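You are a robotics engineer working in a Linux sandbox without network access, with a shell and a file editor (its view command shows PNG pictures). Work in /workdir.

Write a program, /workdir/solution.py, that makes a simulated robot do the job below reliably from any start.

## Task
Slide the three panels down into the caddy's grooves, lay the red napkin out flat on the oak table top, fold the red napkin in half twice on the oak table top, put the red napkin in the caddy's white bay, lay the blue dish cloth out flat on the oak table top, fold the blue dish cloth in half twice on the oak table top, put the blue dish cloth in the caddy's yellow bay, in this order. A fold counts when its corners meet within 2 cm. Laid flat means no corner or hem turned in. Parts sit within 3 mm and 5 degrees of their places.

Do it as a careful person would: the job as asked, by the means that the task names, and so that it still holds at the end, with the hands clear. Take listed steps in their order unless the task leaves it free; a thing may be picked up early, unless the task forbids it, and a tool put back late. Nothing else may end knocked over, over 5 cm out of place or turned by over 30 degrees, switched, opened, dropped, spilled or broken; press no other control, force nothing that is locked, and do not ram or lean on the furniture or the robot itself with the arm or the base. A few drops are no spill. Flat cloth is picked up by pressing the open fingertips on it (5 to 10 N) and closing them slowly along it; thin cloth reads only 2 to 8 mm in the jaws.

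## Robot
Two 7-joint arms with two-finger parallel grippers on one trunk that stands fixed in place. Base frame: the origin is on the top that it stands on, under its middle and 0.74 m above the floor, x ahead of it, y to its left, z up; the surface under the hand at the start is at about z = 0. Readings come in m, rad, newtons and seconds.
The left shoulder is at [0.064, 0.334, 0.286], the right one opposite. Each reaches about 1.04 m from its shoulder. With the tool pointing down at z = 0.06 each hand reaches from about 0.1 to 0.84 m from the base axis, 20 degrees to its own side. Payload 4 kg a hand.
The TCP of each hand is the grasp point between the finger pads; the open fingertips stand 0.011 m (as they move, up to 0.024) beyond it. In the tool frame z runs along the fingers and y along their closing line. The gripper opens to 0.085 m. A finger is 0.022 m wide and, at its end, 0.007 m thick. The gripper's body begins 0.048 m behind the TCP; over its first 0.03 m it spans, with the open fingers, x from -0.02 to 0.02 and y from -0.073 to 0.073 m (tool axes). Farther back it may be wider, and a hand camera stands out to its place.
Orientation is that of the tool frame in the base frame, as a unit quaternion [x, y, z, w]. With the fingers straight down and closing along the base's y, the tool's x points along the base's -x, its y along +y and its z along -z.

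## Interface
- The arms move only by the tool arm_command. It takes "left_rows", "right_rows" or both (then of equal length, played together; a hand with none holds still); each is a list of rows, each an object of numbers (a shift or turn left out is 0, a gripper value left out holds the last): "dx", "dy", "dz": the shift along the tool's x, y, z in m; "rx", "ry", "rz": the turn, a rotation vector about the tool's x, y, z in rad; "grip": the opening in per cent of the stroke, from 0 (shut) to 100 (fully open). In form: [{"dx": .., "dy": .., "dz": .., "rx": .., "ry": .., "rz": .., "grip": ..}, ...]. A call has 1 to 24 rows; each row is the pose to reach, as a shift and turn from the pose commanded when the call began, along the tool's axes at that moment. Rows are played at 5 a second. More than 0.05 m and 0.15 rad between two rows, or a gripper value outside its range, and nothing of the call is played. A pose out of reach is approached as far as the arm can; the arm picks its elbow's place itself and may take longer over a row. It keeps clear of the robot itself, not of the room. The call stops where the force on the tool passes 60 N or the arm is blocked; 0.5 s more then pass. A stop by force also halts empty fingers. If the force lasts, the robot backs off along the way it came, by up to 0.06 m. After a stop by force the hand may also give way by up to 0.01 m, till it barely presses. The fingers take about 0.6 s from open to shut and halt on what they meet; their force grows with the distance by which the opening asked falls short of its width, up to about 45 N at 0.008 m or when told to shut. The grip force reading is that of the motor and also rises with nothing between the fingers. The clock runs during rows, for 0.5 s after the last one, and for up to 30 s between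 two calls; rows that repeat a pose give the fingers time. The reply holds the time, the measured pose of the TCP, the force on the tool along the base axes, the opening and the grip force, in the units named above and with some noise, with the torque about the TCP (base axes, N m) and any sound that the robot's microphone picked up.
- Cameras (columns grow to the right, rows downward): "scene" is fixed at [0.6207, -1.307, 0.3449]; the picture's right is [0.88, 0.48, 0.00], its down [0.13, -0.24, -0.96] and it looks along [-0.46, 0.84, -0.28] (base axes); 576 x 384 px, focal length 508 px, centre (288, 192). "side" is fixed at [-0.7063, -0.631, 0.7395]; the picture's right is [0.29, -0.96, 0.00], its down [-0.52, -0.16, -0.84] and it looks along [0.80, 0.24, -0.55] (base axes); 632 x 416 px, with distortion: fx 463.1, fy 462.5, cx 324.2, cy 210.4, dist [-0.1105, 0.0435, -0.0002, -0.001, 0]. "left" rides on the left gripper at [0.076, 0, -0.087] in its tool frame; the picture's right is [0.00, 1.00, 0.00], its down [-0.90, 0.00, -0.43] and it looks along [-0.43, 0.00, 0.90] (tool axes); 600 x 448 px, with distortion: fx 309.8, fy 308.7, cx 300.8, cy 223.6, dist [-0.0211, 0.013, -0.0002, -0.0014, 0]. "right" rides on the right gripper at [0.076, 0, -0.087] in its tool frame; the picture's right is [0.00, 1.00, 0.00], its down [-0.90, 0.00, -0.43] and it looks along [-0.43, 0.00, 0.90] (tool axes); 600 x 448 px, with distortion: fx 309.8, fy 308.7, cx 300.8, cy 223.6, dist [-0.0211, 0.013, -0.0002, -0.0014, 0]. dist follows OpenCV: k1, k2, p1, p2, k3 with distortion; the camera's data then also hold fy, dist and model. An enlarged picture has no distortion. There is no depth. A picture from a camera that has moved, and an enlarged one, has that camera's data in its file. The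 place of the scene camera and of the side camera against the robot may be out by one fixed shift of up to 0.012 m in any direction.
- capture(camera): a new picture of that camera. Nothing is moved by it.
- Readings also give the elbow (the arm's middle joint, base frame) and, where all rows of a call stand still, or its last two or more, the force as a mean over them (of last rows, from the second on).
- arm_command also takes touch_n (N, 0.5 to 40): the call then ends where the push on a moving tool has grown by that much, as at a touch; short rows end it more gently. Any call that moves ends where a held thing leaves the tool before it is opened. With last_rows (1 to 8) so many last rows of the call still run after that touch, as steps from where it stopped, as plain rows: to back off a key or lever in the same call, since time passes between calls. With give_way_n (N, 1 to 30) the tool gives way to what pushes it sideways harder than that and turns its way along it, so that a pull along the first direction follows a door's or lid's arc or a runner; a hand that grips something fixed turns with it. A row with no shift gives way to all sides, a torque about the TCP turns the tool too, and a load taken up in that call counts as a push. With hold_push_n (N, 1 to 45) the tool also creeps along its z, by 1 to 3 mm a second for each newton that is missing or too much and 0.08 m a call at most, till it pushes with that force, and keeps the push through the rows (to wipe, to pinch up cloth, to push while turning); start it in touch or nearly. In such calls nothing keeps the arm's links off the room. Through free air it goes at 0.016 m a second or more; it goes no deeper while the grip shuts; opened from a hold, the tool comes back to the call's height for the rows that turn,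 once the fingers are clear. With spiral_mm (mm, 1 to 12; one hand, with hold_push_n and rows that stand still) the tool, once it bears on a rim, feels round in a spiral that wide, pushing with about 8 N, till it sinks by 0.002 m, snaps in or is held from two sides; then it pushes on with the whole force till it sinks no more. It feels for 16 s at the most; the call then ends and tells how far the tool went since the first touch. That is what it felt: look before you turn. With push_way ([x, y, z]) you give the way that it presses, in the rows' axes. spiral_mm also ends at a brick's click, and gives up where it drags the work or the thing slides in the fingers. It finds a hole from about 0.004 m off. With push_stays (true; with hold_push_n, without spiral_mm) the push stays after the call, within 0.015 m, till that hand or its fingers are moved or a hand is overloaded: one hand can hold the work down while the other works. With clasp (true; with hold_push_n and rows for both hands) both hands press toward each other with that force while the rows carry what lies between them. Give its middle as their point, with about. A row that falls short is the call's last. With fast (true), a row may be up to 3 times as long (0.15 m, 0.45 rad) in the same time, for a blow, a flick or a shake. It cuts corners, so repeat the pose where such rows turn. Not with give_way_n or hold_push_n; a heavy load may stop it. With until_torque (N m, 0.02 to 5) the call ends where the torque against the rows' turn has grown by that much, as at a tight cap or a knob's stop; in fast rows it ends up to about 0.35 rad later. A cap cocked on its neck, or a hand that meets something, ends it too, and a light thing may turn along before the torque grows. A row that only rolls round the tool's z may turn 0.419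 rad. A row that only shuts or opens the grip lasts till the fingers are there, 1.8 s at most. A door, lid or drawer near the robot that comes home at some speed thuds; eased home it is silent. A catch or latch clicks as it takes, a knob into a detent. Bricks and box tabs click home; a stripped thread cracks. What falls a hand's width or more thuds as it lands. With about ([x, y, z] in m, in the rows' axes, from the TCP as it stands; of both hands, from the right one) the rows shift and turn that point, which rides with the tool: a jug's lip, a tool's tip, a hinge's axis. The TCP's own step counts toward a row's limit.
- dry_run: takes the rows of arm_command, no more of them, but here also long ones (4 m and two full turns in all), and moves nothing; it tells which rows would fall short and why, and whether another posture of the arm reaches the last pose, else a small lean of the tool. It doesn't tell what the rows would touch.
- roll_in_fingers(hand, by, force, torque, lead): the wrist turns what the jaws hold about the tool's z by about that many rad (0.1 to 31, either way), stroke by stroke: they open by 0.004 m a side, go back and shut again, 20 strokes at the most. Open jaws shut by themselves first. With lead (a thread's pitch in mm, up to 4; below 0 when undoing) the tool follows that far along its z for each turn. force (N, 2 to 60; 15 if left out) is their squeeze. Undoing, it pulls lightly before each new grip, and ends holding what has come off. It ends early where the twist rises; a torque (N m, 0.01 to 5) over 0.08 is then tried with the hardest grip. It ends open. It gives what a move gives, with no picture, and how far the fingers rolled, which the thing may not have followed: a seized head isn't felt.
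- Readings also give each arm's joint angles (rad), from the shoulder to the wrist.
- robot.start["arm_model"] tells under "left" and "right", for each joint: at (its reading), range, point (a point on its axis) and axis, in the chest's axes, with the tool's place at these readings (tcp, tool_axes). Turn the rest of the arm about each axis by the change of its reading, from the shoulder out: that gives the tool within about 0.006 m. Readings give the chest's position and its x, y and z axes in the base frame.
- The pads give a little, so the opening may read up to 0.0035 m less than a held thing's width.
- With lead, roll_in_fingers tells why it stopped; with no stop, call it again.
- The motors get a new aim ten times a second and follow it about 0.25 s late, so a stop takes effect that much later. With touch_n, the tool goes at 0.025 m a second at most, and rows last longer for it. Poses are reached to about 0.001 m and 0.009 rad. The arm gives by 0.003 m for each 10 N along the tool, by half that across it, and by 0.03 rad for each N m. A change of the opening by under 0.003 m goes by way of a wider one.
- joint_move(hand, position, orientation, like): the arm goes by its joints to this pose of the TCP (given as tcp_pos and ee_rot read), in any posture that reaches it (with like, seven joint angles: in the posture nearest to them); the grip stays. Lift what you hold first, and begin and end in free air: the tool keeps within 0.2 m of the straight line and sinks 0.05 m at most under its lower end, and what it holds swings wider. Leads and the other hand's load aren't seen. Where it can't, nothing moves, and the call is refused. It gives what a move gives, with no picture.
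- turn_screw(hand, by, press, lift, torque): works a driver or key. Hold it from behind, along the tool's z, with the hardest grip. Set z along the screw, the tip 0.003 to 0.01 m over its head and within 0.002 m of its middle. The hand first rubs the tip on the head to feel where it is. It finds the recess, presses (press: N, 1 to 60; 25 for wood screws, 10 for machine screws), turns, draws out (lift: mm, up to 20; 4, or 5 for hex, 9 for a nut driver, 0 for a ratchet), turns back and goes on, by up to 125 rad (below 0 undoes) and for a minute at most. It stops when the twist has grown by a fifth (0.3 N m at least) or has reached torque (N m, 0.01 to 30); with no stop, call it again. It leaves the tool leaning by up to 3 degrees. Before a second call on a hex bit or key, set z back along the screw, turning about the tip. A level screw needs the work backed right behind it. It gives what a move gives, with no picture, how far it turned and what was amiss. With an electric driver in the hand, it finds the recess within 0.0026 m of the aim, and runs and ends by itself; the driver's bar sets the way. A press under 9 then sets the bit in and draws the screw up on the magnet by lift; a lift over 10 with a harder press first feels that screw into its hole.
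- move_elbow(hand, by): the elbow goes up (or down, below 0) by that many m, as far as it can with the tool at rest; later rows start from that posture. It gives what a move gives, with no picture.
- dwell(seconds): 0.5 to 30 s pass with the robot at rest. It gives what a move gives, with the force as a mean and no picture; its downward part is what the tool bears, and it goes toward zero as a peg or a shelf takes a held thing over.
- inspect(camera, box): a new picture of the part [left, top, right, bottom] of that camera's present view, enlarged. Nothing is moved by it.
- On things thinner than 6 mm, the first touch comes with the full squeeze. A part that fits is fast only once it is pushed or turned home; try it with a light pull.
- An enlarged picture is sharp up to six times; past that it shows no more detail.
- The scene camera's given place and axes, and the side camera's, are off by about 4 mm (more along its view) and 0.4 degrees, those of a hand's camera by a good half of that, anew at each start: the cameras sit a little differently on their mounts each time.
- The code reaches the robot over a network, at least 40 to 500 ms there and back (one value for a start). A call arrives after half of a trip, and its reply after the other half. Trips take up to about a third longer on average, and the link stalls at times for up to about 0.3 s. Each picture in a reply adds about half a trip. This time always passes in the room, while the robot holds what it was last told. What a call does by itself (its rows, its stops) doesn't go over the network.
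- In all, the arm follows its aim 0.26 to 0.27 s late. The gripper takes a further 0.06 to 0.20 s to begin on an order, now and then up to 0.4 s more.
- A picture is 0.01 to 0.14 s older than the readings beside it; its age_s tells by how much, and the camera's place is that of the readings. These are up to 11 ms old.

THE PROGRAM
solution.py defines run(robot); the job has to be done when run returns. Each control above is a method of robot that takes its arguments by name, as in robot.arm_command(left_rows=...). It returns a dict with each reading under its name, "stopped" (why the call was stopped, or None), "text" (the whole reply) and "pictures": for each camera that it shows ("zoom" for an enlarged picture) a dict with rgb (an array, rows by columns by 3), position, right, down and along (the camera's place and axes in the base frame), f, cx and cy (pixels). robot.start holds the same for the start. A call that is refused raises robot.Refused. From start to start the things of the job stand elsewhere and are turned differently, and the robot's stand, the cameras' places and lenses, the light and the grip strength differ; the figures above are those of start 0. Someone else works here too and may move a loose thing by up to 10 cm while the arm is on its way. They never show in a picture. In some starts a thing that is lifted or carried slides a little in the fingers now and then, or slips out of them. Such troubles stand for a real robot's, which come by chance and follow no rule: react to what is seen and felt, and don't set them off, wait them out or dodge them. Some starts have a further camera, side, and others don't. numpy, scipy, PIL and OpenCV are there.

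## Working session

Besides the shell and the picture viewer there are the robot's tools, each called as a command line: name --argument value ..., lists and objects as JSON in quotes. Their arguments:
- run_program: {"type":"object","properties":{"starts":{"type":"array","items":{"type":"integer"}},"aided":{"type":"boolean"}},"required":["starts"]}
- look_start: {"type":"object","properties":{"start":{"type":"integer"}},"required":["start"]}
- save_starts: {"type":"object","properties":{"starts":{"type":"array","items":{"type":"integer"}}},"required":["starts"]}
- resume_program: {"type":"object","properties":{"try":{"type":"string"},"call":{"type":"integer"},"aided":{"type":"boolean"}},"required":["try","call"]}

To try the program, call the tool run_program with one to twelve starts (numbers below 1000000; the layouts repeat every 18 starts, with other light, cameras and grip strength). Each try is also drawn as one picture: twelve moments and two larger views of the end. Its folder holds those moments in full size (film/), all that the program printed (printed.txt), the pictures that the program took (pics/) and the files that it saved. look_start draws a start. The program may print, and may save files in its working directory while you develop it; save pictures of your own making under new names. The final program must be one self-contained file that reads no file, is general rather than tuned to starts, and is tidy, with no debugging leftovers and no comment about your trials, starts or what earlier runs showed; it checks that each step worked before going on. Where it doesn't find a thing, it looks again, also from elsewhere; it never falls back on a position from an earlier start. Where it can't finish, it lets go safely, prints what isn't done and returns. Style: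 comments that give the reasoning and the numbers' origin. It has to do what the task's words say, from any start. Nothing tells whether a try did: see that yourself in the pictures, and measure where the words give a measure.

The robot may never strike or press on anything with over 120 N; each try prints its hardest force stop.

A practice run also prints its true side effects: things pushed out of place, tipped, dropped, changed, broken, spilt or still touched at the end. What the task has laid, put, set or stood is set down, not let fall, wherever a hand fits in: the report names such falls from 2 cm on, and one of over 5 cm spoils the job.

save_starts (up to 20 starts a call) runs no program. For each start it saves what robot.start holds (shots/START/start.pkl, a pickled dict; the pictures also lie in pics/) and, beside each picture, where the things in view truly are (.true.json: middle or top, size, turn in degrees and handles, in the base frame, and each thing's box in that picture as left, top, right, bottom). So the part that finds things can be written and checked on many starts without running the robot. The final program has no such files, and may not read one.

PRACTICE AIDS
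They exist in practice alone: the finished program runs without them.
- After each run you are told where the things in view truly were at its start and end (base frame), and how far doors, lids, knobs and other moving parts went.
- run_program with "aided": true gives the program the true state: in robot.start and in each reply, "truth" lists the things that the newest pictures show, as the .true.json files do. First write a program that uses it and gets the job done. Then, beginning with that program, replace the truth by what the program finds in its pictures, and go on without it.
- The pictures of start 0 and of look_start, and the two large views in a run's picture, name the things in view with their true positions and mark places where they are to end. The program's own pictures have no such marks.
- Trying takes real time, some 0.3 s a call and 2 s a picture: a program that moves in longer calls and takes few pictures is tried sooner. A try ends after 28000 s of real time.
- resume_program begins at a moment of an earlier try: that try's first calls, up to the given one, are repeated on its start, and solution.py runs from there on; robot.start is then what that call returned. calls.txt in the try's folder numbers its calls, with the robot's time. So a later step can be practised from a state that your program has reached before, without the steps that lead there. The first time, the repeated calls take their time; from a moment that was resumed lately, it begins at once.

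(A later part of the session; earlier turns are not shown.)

```bash
cd /workdir; cat src/b_see.py; cat dev/exp16.py; cat dev/hooks.py; cat dev/cl.sh; cat dev/seq.py; cat dev/grid.py
```

```text
# ---------------------------------------------------------------------------------------------
# Pictures
# ---------------------------------------------------------------------------------------------

def project(picture, points):
    """Base-frame points to pixels, with (0, 0) at the middle of the first pixel."""
    rays = np.asarray(points, float) - picture['position']
    depth = np.maximum(rays @ picture['along'], 1e-3)
    x, y = rays @ picture['right'] / depth, rays @ picture['down'] / depth
    if picture.get('dist') is not None:
        k1, k2, p1, p2, k3 = picture['dist']
        r2 = np.minimum(x * x + y * y, 3.0)
        gain = 1 + r2 * (k1 + r2 * (k2 + r2 * k3))
        x, y = x * gain + 2 * p1 * x * y + p2 * (r2 + 2 * x * x), y * gain + p1 * (r2 + 2 * y * y) + 2 * p2 * x * y
    return np.stack([picture['cx'] + picture['f'] * x, picture['cy'] + picture.get('fy', picture['f']) * y], -1) - 0.5


def disc(radius):
    return cv2.getStructuringElement(cv2.MORPH_ELLIPSE, (2 * radius + 1, 2 * radius + 1))


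def opened(mask, radius):
    return cv2.morphologyEx(mask.astype(np.uint8), cv2.MORPH_OPEN, disc(radius))


class TopView:
    """A picture redrawn as a true-to-scale map of a level plane: up is +x, left is +y."""

    def __init__(self, picture, centre, half, z=0.002, scale=0.001):
        self.centre, self.scale, self.size = np.array(centre[:2], float), scale, int(2 * half / scale)
        rows, columns = np.mgrid[:self.size, :self.size]
        xy = self.place(np.stack([columns, rows], -1))
        uv = project(picture, np.dstack([xy, np.full(rows.shape, z)])).astype(np.float32)
        height, width = picture['rgb'].shape[:2]
        self.seen = (uv[..., 0] > 1) & (uv[..., 0] < width - 2) & (uv[..., 1] > 1) & (uv[..., 1] < height - 2)
        self.uv, self.rgb = uv, cv2.remap(picture['rgb'], uv, None, cv2.INTER_LINEAR)

    def redrawn(self, mask):
        return cv2.remap(mask.astype(np.uint8), self.uv, None, cv2.INTER_NEAREST)

    def place(self, pixel):
        return self.centre - (np.asarray(pixel, float)[..., ::-1] - (self.size - 1) / 2) * self.scale

    def pixel(self, place):
        return ((self.centre - np.asarray(place)[..., :2]) / self.scale + (self.size - 1) / 2)[..., ::-1]

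    def sample(self, image, place):
        uv = np.clip(np.round(self.pixel(place)).astype(int), 0, self.size - 1)
        return image[uv[..., 1], uv[..., 0]]


def tints(rgb, oak=(0, 0, 1)):
    """log(R/G), log(G/B) and brightness. Taken against the oak's, they are free of light and colour cast."""
    smooth = cv2.GaussianBlur(rgb.astype(np.float32), (0, 0), 0.8) + 4
    return (np.log(smooth[..., 0] / smooth[..., 1]) - oak[0], np.log(smooth[..., 1] / smooth[..., 2]) - oak[1],
            smooth.mean(2) / oak[2])


def oak_tints(rgb, seen=True):
    rg, gb, light = tints(rgb)
    oak = seen & (gb > 0.36) & (gb < 1.0) & (rg > 0.12) & (rg < 0.75)
    return [np.median(v[oak]) for v in (rg, gb, light)] if oak.sum() > 200 else [0.43, 0.6, 110]


def dye_mask(rgb, oak, colour):
    rg, gb, _ = tints(rgb, oak)
    return ((rg - gb > 0.45) & (rg > 0.15)) if colour == 'red' else ((gb < -0.65) & (rg < -0.4))


class Tip:
    """A point of a cloth's outline. Quality, 0 to 1, tells how much it looks like a true corner."""

    def __init__(self, p, inward, quality):
        self.p, self.inward, self.quality = p, inward, quality


class Quad:
    """Four straight lines fitted to an outline, and how the outline departs from them."""

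    def __init__(self, outline):
        box = cv2.boxPoints(cv2.minAreaRect((outline * 1000).astype(np.float32))).astype(float) / 1000
        box = box[np.argsort([heading(p - box.mean(0)) for p in box])]
        normals, offsets, self.bulge = [], [], 0.0
        for a, b in zip(box, np.roll(box, -1, 0)):
            u, length = unit(b - a), norm(b - a)
            along, depth = (outline - a) @ u, (outline - a) @ perp(u)
            side = (np.abs(along / length - 0.5) < 0.35) & (depth < 0.4 * min(norm(box[1] - box[0]), norm(box[2] - box[1])))
            if side.sum() < 10:
                raise ValueError('not four-sided')
            along, depth = along[side], depth[side]
            weight = np.ones(len(along))
            for _ in range(8):      # reweighting lets a turned-in corner drop out of the fit
                slope, level = np.polyfit(along, depth, 1, w=weight)
                error = depth - level - slope * along
                weight = 1 / (1 + (error / 0.003) ** 2)
            self.bulge = max(self.bulge, np.abs(error[np.abs(along / length - 0.5) < 0.22]).max(initial=0))
            normals.append(perp(unit(u + slope * perp(u))))
            offsets.append(normals[-1] @ (a + level * perp(u)))
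        self.corners = np.array([np.linalg.solve([normals[i - 1], normals[i]], [offsets[i - 1], offsets[i]]) for i in range(4)])
        self.inward = np.array([unit(normals[i - 1] + normals[i]) for i in range(4)])
        self.skew = max(abs(normals[i - 1] @ normals[i]) for i in range(4))
        # How far the cloth stops short of each corner, measured along the diagonal.
        depths = [(outline - c) @ d for c, d in zip(self.corners, self.inward)]
        self.missing = np.array([depth.min() for depth in depths])
        # The width of each corner's last 3 mm: 6 mm and some blur for a right angle, far more for a turned-in one.
        self.blunt = np.array([np.ptp(outline[depth < depth.min() + 0.003] @ perp(d)) for depth, d in zip(depths, self.inward)])
        self.edges = np.roll(self.corners, -1, 0) - self.corners
        self.sides = np.linalg.norm(self.edges, axis=1)
        self.centre = self.corners.mean(0)

    def axis(self, way):
        """The quad's axis nearest to `way`, with its extent along and across that axis."""
        axes = [(self.edges[i] - self.edges[i + 2]) / 2 for i in range(2)]
        along, across = sorted(axes, key=lambda a: -abs(unit(a) @ way))
        return unit(along) * np.sign(along @ way), norm(along), norm(across)


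class Cloth:
    """The red or the blue cloth, with its white stripes, as it lies in a top view. Area 0: not seen."""

    def __init__(self, view, colour):
        self.view, self.area = view, 0.0
        oak = oak_tints(view.rgb, view.seen)
        _, gb, light = tints(view.rgb, oak)
        dyed = opened(dye_mask(view.rgb, oak, colour) & view.seen, 1)
        # White counts only within a stripe's width (18 mm) of the dye.
        near = cv2.dilate(opened(dyed, 2), disc(round(0.018 / view.scale))) > 0
        white = near & view.seen & (gb < -0.22) & (light > 0.45)
        both = cv2.morphologyEx((dyed | white).astype(np.uint8), cv2.MORPH_CLOSE, disc(1))
        both = cv2.morphologyEx(both, cv2.MORPH_OPEN, np.ones((2, 2), np.uint8), anchor=(0, 0)) | dyed
        contours = cv2.findContours(both, cv2.RETR_EXTERNAL, cv2.CHAIN_APPROX_NONE)[0]
        contour = max(contours, key=cv2.contourArea, default=None)
        if contour is None or cv2.contourArea(contour) * view.scale ** 2 < 0.002:
            return
        self.mask = cv2.drawContours(np.zeros_like(both), [contour], -1, 1, -1)
        self.white = white & (dyed == 0) & (self.mask > 0)
        self.area = self.mask.sum() * view.scale ** 2
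        self.depth = cv2.distanceTransform(self.mask, cv2.DIST_L2, 5) * view.scale
        self.cut_off = bool((np.pad(cv2.dilate(self.mask, disc(2)), 1, 'edge') > 0)[~np.pad(view.seen, 1)].any())
        self.points = view.place(np.argwhere(self.mask[::4, ::4])[:, ::-1] * 4)
        self.centre = self.points.mean(0)
        ring = view.place(np.vstack([contour[:, 0], contour[:1, 0]]))
        run = np.r_[0, np.cumsum(np.linalg.norm(np.diff(ring, axis=0), axis=1))]
        self.outline = np.stack([np.interp(np.arange(0, run[-1], 0.001), run, ring[:, k]) for k in range(2)], 1)
        if self.bends(8).sum() < 0:
            self.outline = self.outline[::-1]      # counter-clockwise, a point each millimetre

    def bends(self, reach):
        """The outline's turning angle at each point, between chords of `reach` millimetres."""
        a, b = self.outline - np.roll(self.outline, reach, 0), np.roll(self.outline, -reach, 0) - self.outline
        return np.arctan2(a[:, 0] * b[:, 1] - a[:, 1] * b[:, 0], (a * b).sum(1))

    def creases(self):
        """0 to 1 for each pixel: the shading that a flap's edge, a pleat or a bunch leaves on the dye."""
        shade = np.log(cv2.GaussianBlur(self.view.rgb.max(2).astype(np.float32), (0, 0), 1.5) + 8)
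        slope = np.hypot(cv2.Sobel(shade, cv2.CV_32F, 1, 0), cv2.Sobel(shade, cv2.CV_32F, 0, 1)) / 8
        plain = (self.depth > 0.005) & (cv2.dilate(self.white.astype(np.uint8), disc(5)) == 0)
        return np.clip((slope - 0.006) / 0.01, 0, 1) * plain

    def stripe_normals(self):
        """For each of the points a complex number that lies across the stripe there, and is 0 away from stripes."""
        stripes = cv2.GaussianBlur(self.white.astype(np.float32), (0, 0), 3)
        slope = cv2.Sobel(stripes, cv2.CV_32F, 0, 1) + 1j * cv2.Sobel(stripes, cv2.CV_32F, 1, 0)
        return self.view.sample(slope * (self.depth > 0.008), self.points)

    def stripes(self):
        """The way the stripes run."""
        return perp(direction(np.angle((self.stripe_normals() ** 2).sum()) / 2))

    def tips(self):
        """The outline's points. A true corner is a smooth right angle with the stripes along one side."""
        middle, wide = self.bends(22), self.bends(45)
        creases = self.view.sample(self.creases(), self.points)
        slope = self.stripe_normals()
        count, taken, tips = len(wide), [], []
        for i in np.argsort(-(middle + wide)):
            if middle[i] + wide[i] < 1.2 or any(abs(wrap(i - j, count)) < 45 for j in taken):
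                continue
            p = self.outline[i]
            inward = unit(unit(self.outline[(i + 40) % count] - p) + unit(self.outline[i - 40] - p))
            distance = np.linalg.norm(self.points - p, axis=1)
            close = slope[distance < 0.11]
            # Fourth powers make both sides of a right angle alike: 1 if the stripes run along one of them.
            aligned = -np.real((close ** 4).sum() * np.exp(-4j * heading(inward))) / ((np.abs(close) ** 4).sum() + 1e-6)
            quality = np.exp(-((wide[i] - 1.5) / 0.6) ** 2 - creases[distance < 0.07].mean() / 0.15)
            taken.append(i)
            tips.append(Tip(p, inward, quality * (0.7 + 0.3 * aligned)))
        return tips

    def quad(self):
        """The fitted quad, or None if the cloth is nothing like a rectangle."""
        try:
            quad = Quad(self.outline)
        except (ValueError, np.linalg.LinAlgError):
            return None
        return quad if quad.skew < 0.35 and quad.bulge < 0.03 else None

class Job(ClothJob):
    tries = 0
    def neat_folds(self, cloth):
        q = cloth.quad()
        if q is None: return None
        if self.folds >= 1 and cloth.area < 0.0225 and q.sides.max() < 0.162 and q.sides.min() > 0.118: return 2
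        if self.folds >= 0 and 0.034 < cloth.area < 0.043 and q.sides.max() > 0.26 and np.sort(q.sides)[1] < 0.155: return 1
        if neat_folds(cloth) == 0: return 0
        if cloth.area > 0.068 and q.missing.max() < 0.025 and q.sides.min() > 0.26 and q.bulge < 0.008:
            self.tries += 1
            if self.tries > 14: return 0
def run(robot):
    DEV['limit'] = 2700
    a = Arms(robot); panels = PanelJob(a); k = start_id(robot)
    panels.run(); say('PANELS DONE')
    for i, colour in enumerate(('red', 'blue')):
        job = Job(a, panels, colour); v = (k + i + k // 4) % 4; job.alpha, job.touch = 0.25 * (v % 2), v // 2; say('VARIANT', job.alpha, job.touch)
        try: job.run()
        except GiveUp as g: print(colour, g)
    a.park()

import time, pickle, traceback
LOG = open('log.txt', 'w'); DEV = dict(n=0, k=0, t0=time.time(), truth=None, clock=0)
def f3(v): return np.round(np.asarray(v, float), 3).tolist()
def say(*a): print('#%d t=%.0f' % (DEV['n'], DEV['clock']), *a, file=LOG, flush=True)
def dev_call(arms, control, r):
    DEV['n'] += 1; DEV['clock'] = arms.reading['clock']
    if r.get('truth'): DEV['truth'] = r['truth']
    extra = [l for l in r['text'].splitlines() if not l.startswith(('clock', 'left_', 'right_', 'chest', 'left joints', 'right joints', 'taken', 'truth')) and 'as much as was asked' not in l and 'of its own' not in l and 'stops so far' not in l]
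    if extra: say([e[:200] for e in extra])
def state(arms, txt=''):
    say(txt, 'real=%.0f' % (time.time() - DEV['t0']), ' | '.join('%s %s w%.4f F%s j%.1f' % (h[0], f3(arms.pose(h).p), arms.width(h), np.round(arms.force(h), 1).tolist(), arms.reading[h + '_joint angles'][2]) for h in HANDS))
def keep(pic, name, raw=True):
    DEV['k'] += 1
    if raw:
        q = dict(pic); q['rgb'] = cv2.imencode('.png', pic['rgb'])[1]; q['truth'] = DEV['truth']
        pickle.dump(q, open('p%03d_%s.pkl' % (DEV['k'], name), 'wb'))
    return 'x%03d_%s.jpg' % (DEV['k'], name)
def show(pic, name, raw=False):
    cv2.imwrite(keep(pic, name, raw), pic['rgb'][:, :, ::-1])
def draw(cl, marks=(), txt=''):
    im = cl.view.rgb.copy(); px = lambda p: tuple(np.round(cl.view.pixel(p)).astype(int).tolist())
    if cl.area:
        for t in cl.tips(): cv2.putText(im, '%.1f' % t.quality, px(t.p - 0.012 * t.inward), 0, 0.4, (0, 255, 0), 1)
        q = cl.quad()
        if q is not None:
            for c, m in zip(q.corners, q.missing):
                cv2.circle(im, px(c), 2, (255, 255, 0), -1); cv2.putText(im, '%.0f' % (1000 * m), px(c + 0.03 * unit(cl.centre - c)), 0, 0.5, (255, 255, 0), 1)
            txt = ' '.join('%.0f' % (1000 * s) for s in q.sides) + ' b%.0f ' % (1000 * q.bulge) + txt
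        for p, d, w in marks:
            for sgn in (1, -1):
                f = p + sgn * d * w / 2
                cv2.line(im, px(f - 0.011 * perp(d)), px(f + 0.011 * perp(d)), (0, 255, 255), 2)
    cv2.putText(im, 'A%.0f %s' % (cl.area * 1e4, txt), (5, im.shape[0] - 10), 0, 0.7, (255, 255, 255), 2)
    cv2.imwrite(cl.name, im[:, :, ::-1])
def start_id(robot):
    T = [(0.3864, -0.5839), (0.3881, -0.4924), (0.4156, -0.6272), (0.4261, -0.46), (0.4894, -0.5042), (0.4327, -0.4873), (0.4948, -0.5669), (0.4672, -0.5176), (0.4114, -0.6301), (0.4568, -0.5859), (0.4342, -0.589), (0.4111, -0.4734), (0.4644, -0.5921), (0.4607, -0.6277), (0.4963, -0.5318), (0.4828, -0.577), (0.3738, -0.4907), (0.4478, -0.5532)]
    return int(np.argmin(np.linalg.norm(np.array(T) - robot.start['right_tcp_pos'][:2], axis=1)))
def peek(arms, P3, half, name, cam='scene'):
    pic = arms.robot.start['pictures'].get(cam)
    if cam in HANDS:
        p, R = arms.frame(cam)
        pic = dict(position=p + R @ CAMERA, right=R @ [0, 1, 0], down=R @ [-0.903, 0, -0.43], along=R @ [-0.43, 0, 0.903], f=309.8, cx=300.8, cy=223.6, rgb=np.zeros((448, 600)))
    u, v = project(pic, P3); r = pic['f'] * half / norm(np.asarray(P3) - pic['position']); H, Wd = pic['rgb'].shape[:2]
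    box = [np.clip(u - r, 0, Wd - 20), np.clip(v - 0.75 * r, 0, H - 20), np.clip(u + r, 20, Wd), np.clip(v + 0.75 * r, 20, H)]
    z = arms.picture(cam, box)
    if cam in HANDS: z = dict(rgb=z['rgb'][::-1, ::-1])
    show(z, name)
def true_panel(arms, tag, xy=None):
    arms.call('capture', camera='scene'); p, R = arms.frame('right'); p = p if xy is None else at(xy, 0.04)
    T = [t for t in DEV['truth'] or [] if t['name'] == 'caddy panel']; C = [t for t in DEV['truth'] or [] if t['name'] == 'linen caddy']
    if not T: return say(tag, 'no truth')
    t = min(T, key=lambda t: norm(np.array(t['centre']) - p)); u = direction(arms.pose('right').yaw); d = np.array(t['centre']) - p
    say('TRUE', tag, 'along %.1f across %.1f dz %.1f' % (1e3 * d[:2] @ u, 1e3 * d[:2] @ perp(u), 1e3 * d[2]), t['yaw'], t['tilt'], t['foot_top_z'], C and (C[0]['centre'][:2], C[0]['yaw']))
def dev_carry(job): pass
def dev_fallen(job, pictures, middle, axes, share, grips):
    ims = []; g = min(grips, key=lambda g: g[0]) if grips else None
    for pic in pictures:
        im = pic['rgb'].copy(); C = project(pic, middle + PANEL_CORNERS @ axes.T)
        cv2.polylines(im, [cv2.convexHull(C.astype(np.int32))], True, (255, 0, 255), 1)
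        if g is not None:
            for u in project(pic, g[2].p + gripper_points(g[2].gap)[:40] @ g[2].R.T): cv2.circle(im, tuple(u.astype(int).tolist()), 1, (0, 255, 255), -1)
        ims.append(im)
    show(dict(rgb=np.hstack(ims)), 'fallen')
    T = [t for t in DEV['truth'] or [] if t['name'] == 'caddy panel']; t = min(T, key=lambda t: norm(t['centre'] - middle), default=None)
    say('FALLEN', f3(middle), 'normal', np.round(axes[:, 1], 2), 'up', np.round(axes[:, 2], 2), 'share %.2f' % share, 'cost', g and (round(g[0], 2), round(g[1], 4), g[3], g[4]), 'true', t and (t['centre'], t['tilt']))
def report(cl, job):
    q = cl.quad(); mm = lambda v: ' '.join('%.0f' % (1000 * g) for g in v)
    say('RESULT', cl.name[1:-4], 'folds', job.folds, 'A%.0f' % (cl.area * 1e4), '' if q is None else 's %s m %s b %s g%.0f' % (mm(q.sides), mm(q.missing), mm(q.blunt), 1e3 * q.bulge))

def dev_guard(trouble=None):
    if trouble is not None:
        DEV.setdefault('troubles', []).append(str(trouble)[:25]); T = DEV['troubles']
        if len(T) >= 4 and len(set(T[-4:])) == 1 and 'missed' not in T[-1] and 'slipped' not in T[-1]: raise GiveUp('same trouble')
    if time.time() - DEV['t0'] > DEV.get('limit', 1e9): raise GiveUp('time')
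#!/bin/bash
# cl.sh run start [lines]: compact cloth log
sed -n '/PANELS DONE/,$p' runs/$1_start$2/log.txt | grep -v '  real=\|lifted\|PANELS' | sed 's/^#[0-9]* t=//; s/RESULT //; s/; the commanded pose.*//; s/pinched real=[0-9]* l .*\] w\(0.0[0-9]*\) F.*| r .*\] w\(0.0[0-9]*\) F.*/P(\1,\2)/; s/P(0.08[0-9]*,/P(/; s/,0.08[0-9]*)/)/; s/folds /f/' | awk '/ P\(/{p=p" "$2; next}{print $0 p; p=""}' | sed 's/P(0.0/(./g; s/,0.0/,./g' | cut -c1-170 | head -${3:-40}
"""seq.py run pattern before after size cols starts...: for each file matching pattern, the files from `before` earlier to `after` later"""
import sys,glob,cv2,numpy as np,os,fnmatch
run,pat,b,a,sz,cols=sys.argv[1],sys.argv[2],int(sys.argv[3]),int(sys.argv[4]),int(sys.argv[5]),int(sys.argv[6])
rows=[]
for s in sys.argv[7:]:
    fs=sorted(glob.glob(f'/workdir/runs/{run}_start{s}/x*.jpg'))
    for i,f in enumerate(fs):
        if not any(fnmatch.fnmatch(os.path.basename(f),p) for p in pat.split(',')): continue
        r=[]
        for g in fs[max(0,i-b):i+a+1]:
            im=cv2.imread(g)
            if im.shape[0]==im.shape[1]==540 and os.environ.get('CROP','1')=='1':
                c=int(os.environ.get('HALF',130)); hsv=im.astype(int); m=(hsv[...,2]>2.2*hsv[...,1])|(hsv[...,0]>1.3*hsv[...,2]); ys,xs=np.nonzero(m)
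                y,x=(int(np.clip(np.median(v),c,540-c)) if len(v) else 270 for v in (ys,xs)); im=im[y-c:y+c,x-c:x+c]
            im=cv2.resize(im,(int(sz*im.shape[1]/im.shape[0]),sz),interpolation=cv2.INTER_AREA)
            cv2.putText(im,s+':'+os.path.basename(g)[1:-4],(2,12),0,0.42,(0,255,255),1); r.append(im)
        rows.append(np.hstack(r))
w=max(r.shape[1] for r in rows); rows=[np.pad(r,((0,2),(0,w-r.shape[1]+6),(0,0))) for r in rows]
while len(rows)%cols: rows.append(np.zeros_like(rows[0]))
cv2.imwrite('/workdir/dev/v/a.jpg',np.vstack([np.hstack(rows[i:i+cols]) for i in range(0,len(rows),cols)]),[cv2.IMWRITE_JPEG_QUALITY,90])
"""grid.py out size run glob starts... : one row per start"""
import sys,glob,cv2,numpy as np,os
out,sz,run,pat=sys.argv[1],int(sys.argv[2]),sys.argv[3],sys.argv[4]
rows=[]
for s in sys.argv[5:]:
    fs=sorted(f for p in pat.split(',') for f in glob.glob(f'/workdir/runs/{run}_start{s}/{p}'))
    r=[]
    for f in fs:
        im=cv2.imread(f); im=cv2.resize(im,(int(sz*im.shape[1]/im.shape[0]),sz),interpolation=cv2.INTER_AREA)
        cv2.putText(im,s+':'+os.path.basename(f)[1:-4],(2,12),0,0.42,(0,255,255),1); r.append(im)
    if r: rows.append(np.hstack(r))
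w=max(r.shape[1] for r in rows)
cv2.imwrite(out,np.vstack([np.pad(r,((0,0),(0,w-r.shape[1]),(0,0))) for r in rows]),[cv2.IMWRITE_JPEG_QUALITY,90])
```

```bash
cd /workdir; ls runs | tail -30; for s in 63 70; do echo == $s; grep -n TROUBLE runs/*021*$s*/log.txt | head -10; done
```

```text
019_start52
019_start53
019_start54
019_start55
019_start56
019_start57
020_start0
020_start1
020_start10
020_start11
020_start2
020_start3
020_start4
020_start5
020_start6
020_start7
020_start8
020_start9
021_start60
021_start61
021_start62
021_start63
021_start64
021_start65
021_start66
021_start67
021_start68
021_start69
021_start70
021_start71
== 63
39:#172 t=360 TROUBLE a corner has slipped
46:#197 t=434 TROUBLE a corner has slipped
53:#220 t=500 TROUBLE stopped in row 4 (left hand): the held thing left the tool; the commanded pose is now the measured one
66:#321 t=731 TROUBLE stopped in row 6 (left hand): the held thing left the tool; the commanded pose is now the measured one
69:#321 t=731 TROUBLE no way past the other arm
72:#321 t=731 TROUBLE no way past the other arm
75:#321 t=731 TROUBLE no way past the other arm
78:#321 t=731 TROUBLE no way past the other arm
81:#321 t=731 TROUBLE no way past the other arm
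== 70
31:#184 t=462 TROUBLE the cloth hung on a finger
33:#204 t=510 TROUBLE the cloth hung on a finger
35:#224 t=556 TROUBLE the cloth hung on a finger
37:#244 t=603 TROUBLE the cloth hung on a finger
45:#272 t=671 TROUBLE stopped in row 4 (right hand): the held thing left the tool; the commanded pose is now the measured one
52:#294 t=734 TROUBLE a corner has slipped
```

```bash
cd /workdir; for s in 63 70 64; do echo == $s; bash dev/cl.sh 021 $s 70; done; sed -n 62,70p runs/021_start63/log.txt
```

```text
== 63
260 VARIANT 0.25 1
271 018_red f-1 A217 
296 019_reddrag f-1 A436  (.025)
335 020_redspread f-1 A456  (.069,.022)
352 ['stopped in row 4 (right hand): the held thing left the tool (.025,.069)
360 TROUBLE a corner has slipped
379 021_redspread f-1 A306 
409 022_reddrag f-1 A247 s 117 247 92 232 m -3 31 -10 3 b 29 10 6 14 g17 (.064)
426 ['stopped in row 4 (left hand): the held thing left the tool (.056,.036)
434 TROUBLE a corner has slipped
457 023_redspread f-1 A254 
488 024_redspread f-1 A617  (.095,.070)
500 ['stopped in row 4 (left hand): the held thing left the tool (.013,.021)
500 TROUBLE stopped in row 4 (left hand): the held thing left the tool
511 025_redspread f-1 A663 s 271 295 256 241 m 28 26 21 25 b 16 11 8 41 g10
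541 026_redspread f-1 A658 s 246 290 271 244 m 18 27 13 9 b 51 10 10 10 g11 (.018,.067)
579 027_redflip f-1 A680 s 243 271 274 270 m 14 31 11 10 b 22 30 11 31 g8 (.017,.060)
626 028_redhems f-1 A710 s 264 275 270 268 m 8 35 10 8 b 11 38 8 31 g3
654 029_redplough f-1 A725 s 267 277 272 270 m 7 32 8 9 b 9 37 10 33 g3
681 030_reddraw f-1 A726 s 268 276 272 270 m 7 33 9 9 b 10 57 11 30 g3
706 031_redplough f-1 A723 s 268 274 272 272 m 9 35 9 4 b 11 80 11 14 g4
721 032_reddraw f-1 A729 s 271 276 272 270 m 7 35 8 4 b 11 79 8 13 g2
731 ['stopped in row 6 (left hand): the held thing left the tool
731 TROUBLE stopped in row 6 (left hand): the held thing left the tool
731 PARK no way past the other arm
731 TROUBLE no way past the other arm
731 PARK no way past the other arm
731 TROUBLE no way past the other arm
731 PARK no way past the other arm
731 TROUBLE no way past the other arm
731 PARK no way past the other arm
731 TROUBLE no way past the other arm
731 VARIANT 0.0 0
731 TROUBLE no way past the other arm
731 PARK no way past the other arm
731 END real=1530
== 70
155 VARIANT 0.0 1
165 009_red f-1 A235 
192 010_reddrag f-1 A458  (.018)
228 011_redspread f-1 A588  (.022,.024)
269 012_redspread f-1 A717 s 264 274 272 269 m 1 14 10 21 b 8 9 14 43 g2 (.015,.048)
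328 015_red f-1 A182  (.015,.021)
376 018_red f-1 A118  (.041)
462 TROUBLE the cloth hung on a finger (.077)
510 TROUBLE the cloth hung on a finger
556 TROUBLE the cloth hung on a finger
603 TROUBLE the cloth hung on a finger
603 VARIANT 0.25 1
620 034_blue f-1 A281 
653 035_bluedrag f-1 A380  (.028)
671 ['stopped in row 4 (right hand): the held thing left the tool (.068,.053)
671 TROUBLE stopped in row 4 (right hand): the held thing left the tool
677 036_bluespread f-1 A404 
694 ['stopped in row 3 (left hand): the held thing left the tool (.089,.030)
715 037_bluespread f-1 A652 s 229 276 249 273 m 1 8 3 4 b 11 10 8 14 g9
734 TROUBLE a corner has slipped (.085,.025)
762 039_blue f-1 A192 
776 ['stopped in row 3 (left hand): the held thing left the tool (.148)
777 ['stopped in row 2 (left hand): the held thing left the tool
795 040_bluedrag f-1 A219 
799 END real=2908
== 64
499 VARIANT 0.25 0
511 041_red f-1 A247 
537 042_reddrag f-1 A613 s 216 265 257 282 m 7 39 -4 11 b 11 67 9 9 g9 (.018)
580 043_redspread f-1 A615  (.042,.052)
614 044_redspread f-1 A705 s 261 271 270 266 m -0 30 6 6 b 7 37 11 12 g3 (.056,.043)
659 045_redflip f-1 A632 s 227 268 242 272 m 19 -4 -0 8 b 11 8 4 14 g2 (.043,.044)
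736 046_redhems f-1 A741 s 268 273 275 273 m 6 4 10 5 b 17 9 17 9 g2
752 047_redplough f-1 A742 s 268 274 273 272 m 6 5 7 4 b 18 9 18 9 g2
770 048_reddraw f-1 A745 s 267 274 276 273 m 6 4 6 4 b 17 8 18 10 g2
786 049_redplough f-1 A744 s 268 274 274 273 m 5 4 6 4 b 17 8 15 10 g2
802 050_reddraw f-1 A745 s 267 274 276 273 m 6 4 7 4 b 18 10 18 9 g2
834 051_redflip f-1 A752 s 275 273 272 275 m 5 6 -1 13 b 8 15 8 34 g2 (.015,.014)
862 052_redplough f-1 A750 s 274 272 271 275 m 5 5 -1 13 b 8 12 6 36 g9
879 053_reddraw f-1 A753 s 275 271 272 277 m 4 6 -1 12 b 9 12 8 35 g2
896 054_redplough f-1 A753 s 274 272 273 276 m 4 5 -0 13 b 8 11 8 36 g2
912 055_reddraw f-1 A752 s 274 271 273 277 m 5 6 -1 12 b 10 14 7 37 g2
956 056_redflip f-1 A723 s 266 272 273 273 m 1 32 9 11 b 8 18 21 13 g2 (.073,.069)
997 057_redplough f-1 A755 s 271 272 277 275 m 0 2 3 11 b 8 13 9 21 g2
1013 058_reddraw f-1 A754 s 270 273 277 274 m 0 3 4 11 b 8 12 11 25 g2
1030 059_redplough f-1 A757 s 270 273 278 275 m 0 3 4 10 b 9 11 10 21 g2
1046 060_reddraw f-1 A755 s 270 273 278 275 m 0 3 4 11 b 8 12 9 24 g2
1068 ['stopped in row 3 (left hand): the held thing left the tool (.055,.045)
1068 TROUBLE stopped in row 3 (left hand): the held thing left the tool
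1076 061_redflip f-1 A735 s 275 272 277 269 m 8 33 4 11 b 11 75 11 30 g2
1120 062_redflip f-1 A168  (.020,.043)
1161 063_redspread f-1 A285  (.074,.080)
1191 064_reddrag f-1 A188  (.033)
1238 065_redspread f-1 A518  (.067,.058)
1274 066_redspread f-1 A709 s 268 262 267 280 m 14 11 2 29 b 17 29 10 16 g2 (.022,.040)
1291 ['stopped in row 4 (left hand): the held thing left the tool (.059,.067)
1291 TROUBLE stopped in row 4 (left hand): the held thing left the tool
1310 067_redflip f-1 A385 
1342 068_redspread f-1 A502 s 197 270 213 264 m 21 23 17 39 b 19 28 12 16 g5 (.025,.060)
1371 069_reddrag f-1 A277 s 102 305 104 264 m 3 15 26 17 b 16 16 63 36 g17 (.023)
1371 VARIANT 0.0 1
1385 073_blue f-1 A239 
1390 END real=2754
#296 t=681 RESULT 030_reddraw folds -1 A726 s 268 276 272 270 m 7 33 9 9 b 10 57 11 30 g3
#309 t=706 RESULT 031_redplough folds -1 A723 s 268 274 272 272 m 9 35 9 4 b 11 80 11 14 g4
#317 t=721 RESULT 032_reddraw folds -1 A729 s 271 276 272 270 m 7 35 8 4 b 11 79 8 13 g2
#321 t=731 ['stopped in row 6 (left hand): the held thing left the tool; the commanded pose is now the measured one']
#321 t=731 TROUBLE stopped in row 6 (left hand): the held thing left the tool; the commanded pose is now the measured one
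#321 t=731  real=1530 l [0.56, 0.014, 0.025] w0.0240 F[0.5, -1.3, -0.3] j0.2 | r [0.335, 0.038, 0.025] w0.0187 F[0.2, 0.7, 0.2] j-0.3
#321 t=731 PARK no way past the other arm
#321 t=731 TROUBLE no way past the other arm
#321 t=731  real=1530 l [0.56, 0.014, 0.025] w0.0240 F[0.5, -1.3, -0.3] j0.2 | r [0.335, 0.038, 0.025] w0.0187 F[0.2, 0.7, 0.2] j-0.3
```

```bash
cd /workdir; for s in 66 67 69 68; do echo == $s; bash dev/cl.sh 021 $s 90 | cut -c1-120; done
```

```text
== 66
260 VARIANT 0.0 0
267 017_red f-1 A281 
303 018_redspread f-1 A415  (.078,.023)
336 019_redspread f-1 A589 s 284 244 206 251 m 6 27 -3 19 b 7 12 35 31 g17 (.087,.020)
374 020_redspread f-1 A676 s 252 283 280 235 m -3 17 18 5 b 12 11 15 8 g12 (.020,.020)
410 021_redflip f-1 A673 s 243 274 270 264 m 3 11 13 16 b 12 9 6 11 g15 (.020,.067)
458 022_redhems f-1 A671 s 244 282 278 248 m 6 12 14 15 b 23 9 7 10 g19
496 023_redplough f-1 A683 s 246 281 279 251 m 5 11 4 13 b 18 9 9 8 g22
521 024_reddraw f-1 A691 s 248 278 279 252 m 5 2 4 6 b 19 7 10 8 g19
538 TROUBLE a pinch missed (.016,.000)
543 ['stopped in row 3 (right hand): the held thing left the tool
543 PARK stopped in row 3 (right hand): the held thing left the tool
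549 025_redflip f-1 A672 s 242 277 275 259 m 9 11 19 8 b 19 9 10 10 g20
568 TROUBLE a pinch missed (.000,.024)
577 ['stopped in row 3 (left hand): the held thing left the tool
577 PARK stopped in row 3 (left hand): the held thing left the tool
585 026_redflip f-1 A669 s 244 275 270 264 m 8 10 18 17 b 14 11 10 13 g18
602 ['stopped in row 3 (right hand): the held thing left the tool (.025,.076)
610 TROUBLE a corner has slipped
631 027_redflip f-1 A414 
663 028_redspread f-1 A505  (.068,.021)
696 029_reddrag f-1 A249  (.014)
734 030_redspread f-1 A361  (.085,.099)
765 031_redspread f-1 A679 s 276 270 230 272 m 14 18 1 -9 b 8 12 9 8 g7 (.022,.017)
798 032_redflip f-1 A676 s 280 261 238 278 m 32 14 -8 5 b 53 8 10 8 g12 (.016,.024)
844 033_redhems f-1 A678 s 278 259 245 279 m 31 13 -6 8 b 26 10 9 10 g16
872 034_redplough f-1 A689 s 277 259 246 276 m 7 11 -6 8 b 9 8 8 10 g17
915 035_redflip f-1 A624  (.021,.073)
946 036_redspread f-1 A680 s 254 278 245 265 m 4 12 11 -4 b 9 16 8 13 g3 (.014,.024)
984 037_redflip f-1 A637 s 245 250 233 280 m 15 -4 -1 12 b 17 7 15 13 g10 (.025,.021)
1083 038_redhems f-1 A690 s 271 260 247 274 m 6 7 -7 11 b 8 8 11 13 g7
1100 039_redplough f-1 A693 s 272 261 246 275 m 5 8 -8 11 b 7 9 10 13 g7
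1138 040_redflip f-1 A559  (.020,.016)
1178 041_redspread f-1 A586 s 231 244 281 234 m 21 9 18 21 b 54 19 5 18 g7 (.014,.071)
1209 042_reddrag f-1 A288  (.071)
1252 043_redspread f-1 A483  (.037,.021)
1252 VARIANT 0.25 0
1266 047_blue f-1 A260 
1271 END real=2732
== 67
377 VARIANT 0.25 0
390 022_red f-1 A234 
420 023_reddrag f-1 A497  (.018)
450 024_redspread f-1 A724 s 268 267 273 276 m 9 12 23 1 b 11 11 50 9 g2 (.023,.019)
470 ['stopped in row 3 (left hand): the held thing left the tool (.075,.018)
479 TROUBLE a corner has slipped
501 025_redflip f-1 A388 
541 026_redspread f-1 A384  (.021,.066)
571 027_reddrag f-1 A296  (.021)
612 028_redspread f-1 A529  (.087,.024)
651 029_redspread f-1 A633 s 281 261 224 265 m 10 35 15 19 b 9 37 22 16 g3 (.079,.081)
692 030_redspread f-1 A701 s 263 273 272 264 m 8 18 8 30 b 14 19 8 44 g2 (.080,.019)
732 031_redflip f-1 A731 s 271 274 272 274 m 21 8 27 9 b 31 10 52 12 g1 (.016,.021)
780 034_red f-1 A712 
780 TROUBLE no way past the other arm
813 039_red f-1 A243 
842 040_reddrag f-1 A402  (.021)
876 041_redspread f-1 A540  (.103,.022)
914 042_redspread f-1 A650 s 251 267 249 267 m 31 2 12 8 b 32 9 6 12 g3 (.020,.024)
948 043_redspread f-1 A628 s 239 261 235 278 m 24 -2 10 14 b 18 12 9 11 g8 (.106,.019)
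991 044_redflip f-1 A709 s 272 269 271 270 m 8 23 15 22 b 7 18 24 23 g3 (.064,.019)
1037 045_redplough f-1 A729 s 275 272 269 273 m 8 7 8 19 b 6 13 12 25 g2
1056 046_reddraw f-1 A734 s 281 275 267 269 m 11 7 9 17 b 8 13 13 24 g3
1086 047_redplough f-1 A739 s 276 272 272 274 m 7 7 7 20 b 8 14 12 28 g3
1106 048_reddraw f-1 A746 s 271 272 283 273 m 3 7 7 23 b 7 14 13 6 g3
1147 049_redflip f-1 A719 s 262 272 280 271 m 21 7 24 4 b 39 10 18 8 g3 (.018,.018)
1176 050_redplough f-1 A742 s 275 273 270 274 m 13 7 2 5 b 26 8 8 8 g2
1192 051_reddraw f-1 A746 s 276 274 270 274 m 11 6 2 4 b 26 8 9 10 g2
1208 052_redplough f-1 A744 s 275 274 270 272 m 10 6 2 4 b 18 9 8 8 g2
1224 053_reddraw f-1 A746 s 275 274 270 274 m 11 7 2 5 b 25 8 9 9 g2
1265 054_redflip f0 A741 s 269 274 276 270 m 8 4 4 4 b 11 12 7 9 g2 (.016,.014)
1307 056_redfold1 f1 A382 s 273 138 279 138 m 6 7 1 3 b 13 16 7 9 g2 (.019,.018)
1348 059_redfold2 f2 A185 s 134 133 145 132 m 1 3 4 4 b 8 11 8 9 g3 (.022,.604) (.022,.028)
1348 VARIANT 0.0 1
1365 063_blue f-1 A277 
1370 END real=2849
== 69
244 VARIANT 0.25 0
255 018_red f-1 A245 
279 019_reddrag f-1 A524  (.025)
301 TROUBLE a corner has slipped (.016,.085)
317 UNTWIST left [1.396, 0.351, 1.518, 1.78, -0.354, 1.356, -0.585]
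321 UNTWISTED [0.305, 0.12, 0.056, 1.754, -0.007, 1.265, -1.033]
325 020_redspread f-1 A336 
360 021_redspread f-1 A454  (.022,.024)
392 022_reddrag f-1 A268  (.030)
426 023_redspread f-1 A415  (.023,.120)
440 TROUBLE a pinch missed (.003,.019)
446 ['stopped in row 3 (left hand): the held thing left the tool
446 PARK stopped in row 3 (left hand): the held thing left the tool
450 024_redspread f-1 A426 
483 025_redspread f-1 A705 s 264 277 274 265 m -2 30 15 19 b 5 20 10 30 g7 (.070,.073)
525 026_redflip f-1 A566 s 215 260 218 276 m 27 3 -1 16 b 32 10 7 14 g3 (.025,.062)
565 027_redspread f-1 A727 s 272 272 274 272 m 14 3 33 9 b 31 6 76 13 g2 (.060,.074)
602 028_redflip f-1 A673 s 243 263 270 281 m 5 17 8 34 b 7 22 13 20 g2 (.068,.016)
650 029_redhems f-1 A712 s 271 264 265 277 m 3 13 4 34 b 6 14 13 20 g2
677 030_redplough f-1 A714 s 269 264 267 278 m 3 13 4 35 b 7 14 12 81 g1
704 031_reddraw f-1 A727 s 270 270 274 273 m 2 11 6 33 b 8 14 10 82 g2
722 032_redplough f-1 A727 s 269 269 274 275 m 2 10 5 35 b 7 14 9 83 g2
739 033_reddraw f-1 A730 s 267 270 277 276 m 2 10 6 35 b 6 15 10 81 g2
788 034_redflip f-1 A721 s 266 272 274 273 m 5 18 5 32 b 10 22 11 39 g2 (.086,.019)
817 035_redplough f-1 A748 s 271 273 275 274 m 4 10 6 11 b 11 18 11 33 g2
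844 036_reddraw f-1 A751 s 272 273 274 275 m 5 10 7 9 b 11 31 14 31 g3
871 037_redplough f-1 A754 s 272 274 273 276 m 5 6 6 9 b 9 21 15 31 g2
900 038_reddraw f-1 A755 s 272 274 274 275 m 4 7 -1 9 b 10 21 7 32 g2
942 039_redflip f-1 A741 s 268 271 276 272 m 16 2 8 1 b 34 15 13 9 g4 (.021,.020)
957 040_redplough f-1 A738 s 263 277 277 269 m 10 4 8 3 b 33 12 13 10 g2
972 041_reddraw f-1 A751 s 270 275 276 274 m 11 3 8 2 b 33 11 12 9 g2
987 042_redplough f-1 A749 s 270 275 275 273 m 11 3 8 2 b 33 12 11 9 g2
1001 043_reddraw f-1 A750 s 271 274 275 274 m 11 3 8 2 b 33 14 12 11 g2
1040 044_redflip f-1 A738 s 272 272 271 272 m 12 3 19 6 b 31 12 31 15 g2 (.022,.061)
1078 045_redplough f0 A754 s 274 274 274 273 m 6 3 1 5 b 17 11 8 12 g2
1116 047_redfold1 f-1 A260  (.021,.076)
1148 049_redspread f-1 A713 s 277 260 263 276 m 5 24 2 18 b 12 28 12 10 g2 (.083,.026)
1168 ['stopped in row 3 (left hand): the held thing left the tool (.075,.072)
1168 TROUBLE stopped in row 3 (left hand): the held thing left the tool
1190 050_redflip f-1 A278 
1228 051_redspread f-1 A330  (.080,.033)
1245 ['stopped in row 3 (right hand): the held thing left the tool (.089)
1245 TROUBLE stopped in row 3 (right hand): the held thing left the tool
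1251 052_reddrag f-1 A328 
1290 053_redspread f-1 A374  (.098,.063)
1290 VARIANT 0.0 1
1303 057_blue f-1 A262 
1307 END real=2831
== 68
433 VARIANT 0.25 0
446 027_red f-1 A242 
474 028_reddrag f-1 A496  (.020)
511 029_redspread f-1 A718 s 266 271 274 273 m 8 29 16 1 b 11 30 12 10 g5 (.020,.077)
550 030_redflip f-1 A732 s 272 271 274 272 m 17 22 3 13 b 15 51 10 20 g4 (.047,.017)
596 031_redplough f0 A748 s 273 271 275 274 m 5 5 3 7 b 8 11 9 9 g4
643 033_redfold1 f1 A382 s 275 136 275 139 m 6 5 -1 0 b 8 12 8 10 g2 (.055,.020)
692 036_redfold2 f2 A190 s 141 134 137 139 m 5 5 -2 6 b 13 11 8 10 g4 (.029,.602) (.029,.079)
736 hover 0.7969924812030075 (.052,.598) (.030,.038)
741 in bay real=1466 l [0.399, 0.243, 0.299] w0.0846 F[0.5, 1.0, 0.5] j-0.4 | r [0.076, -0.609, 0.042] w0.0038 F[0.4, 0.
748 BAY extent 84 sides 140 138 middle [-0.013, -0.012]
748 VARIANT 0.0 1
777 045_blue f-1 A243 
808 046_bluedrag f-1 A273  (.021)
825 ['stopped in row 3 (right hand): the held thing left the tool (.022,.053)
834 TROUBLE a corner has slipped
856 047_bluespread f-1 A317 
903 048_bluespread f-1 A591 s 203 278 269 244 m 8 13 23 12 b 10 8 19 7 g13 (.062,.080)
940 049_bluespread f-1 A655 s 240 274 240 275 m 13 5 4 5 b 11 11 7 8 g2 (.073,.071)
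988 050_bluespread f-1 A731 s 270 277 276 277 m 29 7 34 5 b 45 7 66 9 g2 (.020,.060)
1026 051_blueflip f-1 A700 s 276 291 274 241 m 11 20 16 25 b 10 17 8 17 g10 (.072,.071)
1058 052_bluehems f-1 A731 s 275 280 273 267 m 8 20 7 14 b 11 17 7 10 g14
1090 053_blueplough f-1 A757 s 279 276 277 277 m 6 12 4 25 b 12 34 8 12 g2
1123 054_bluedraw f-1 A757 s 280 279 275 276 m 7 13 4 25 b 11 36 7 13 g2
1178 059_blue f-1 A319 s 113 201 175 238 m -23 6 20 36 b 14 20 18 25 g21
1210 060_bluedrag f-1 A236  (.067)
1245 061_bluespread f-1 A416  (.024,.076)
1289 062_bluespread f-1 A492  (.029,.051)
1294 END real=2722
```

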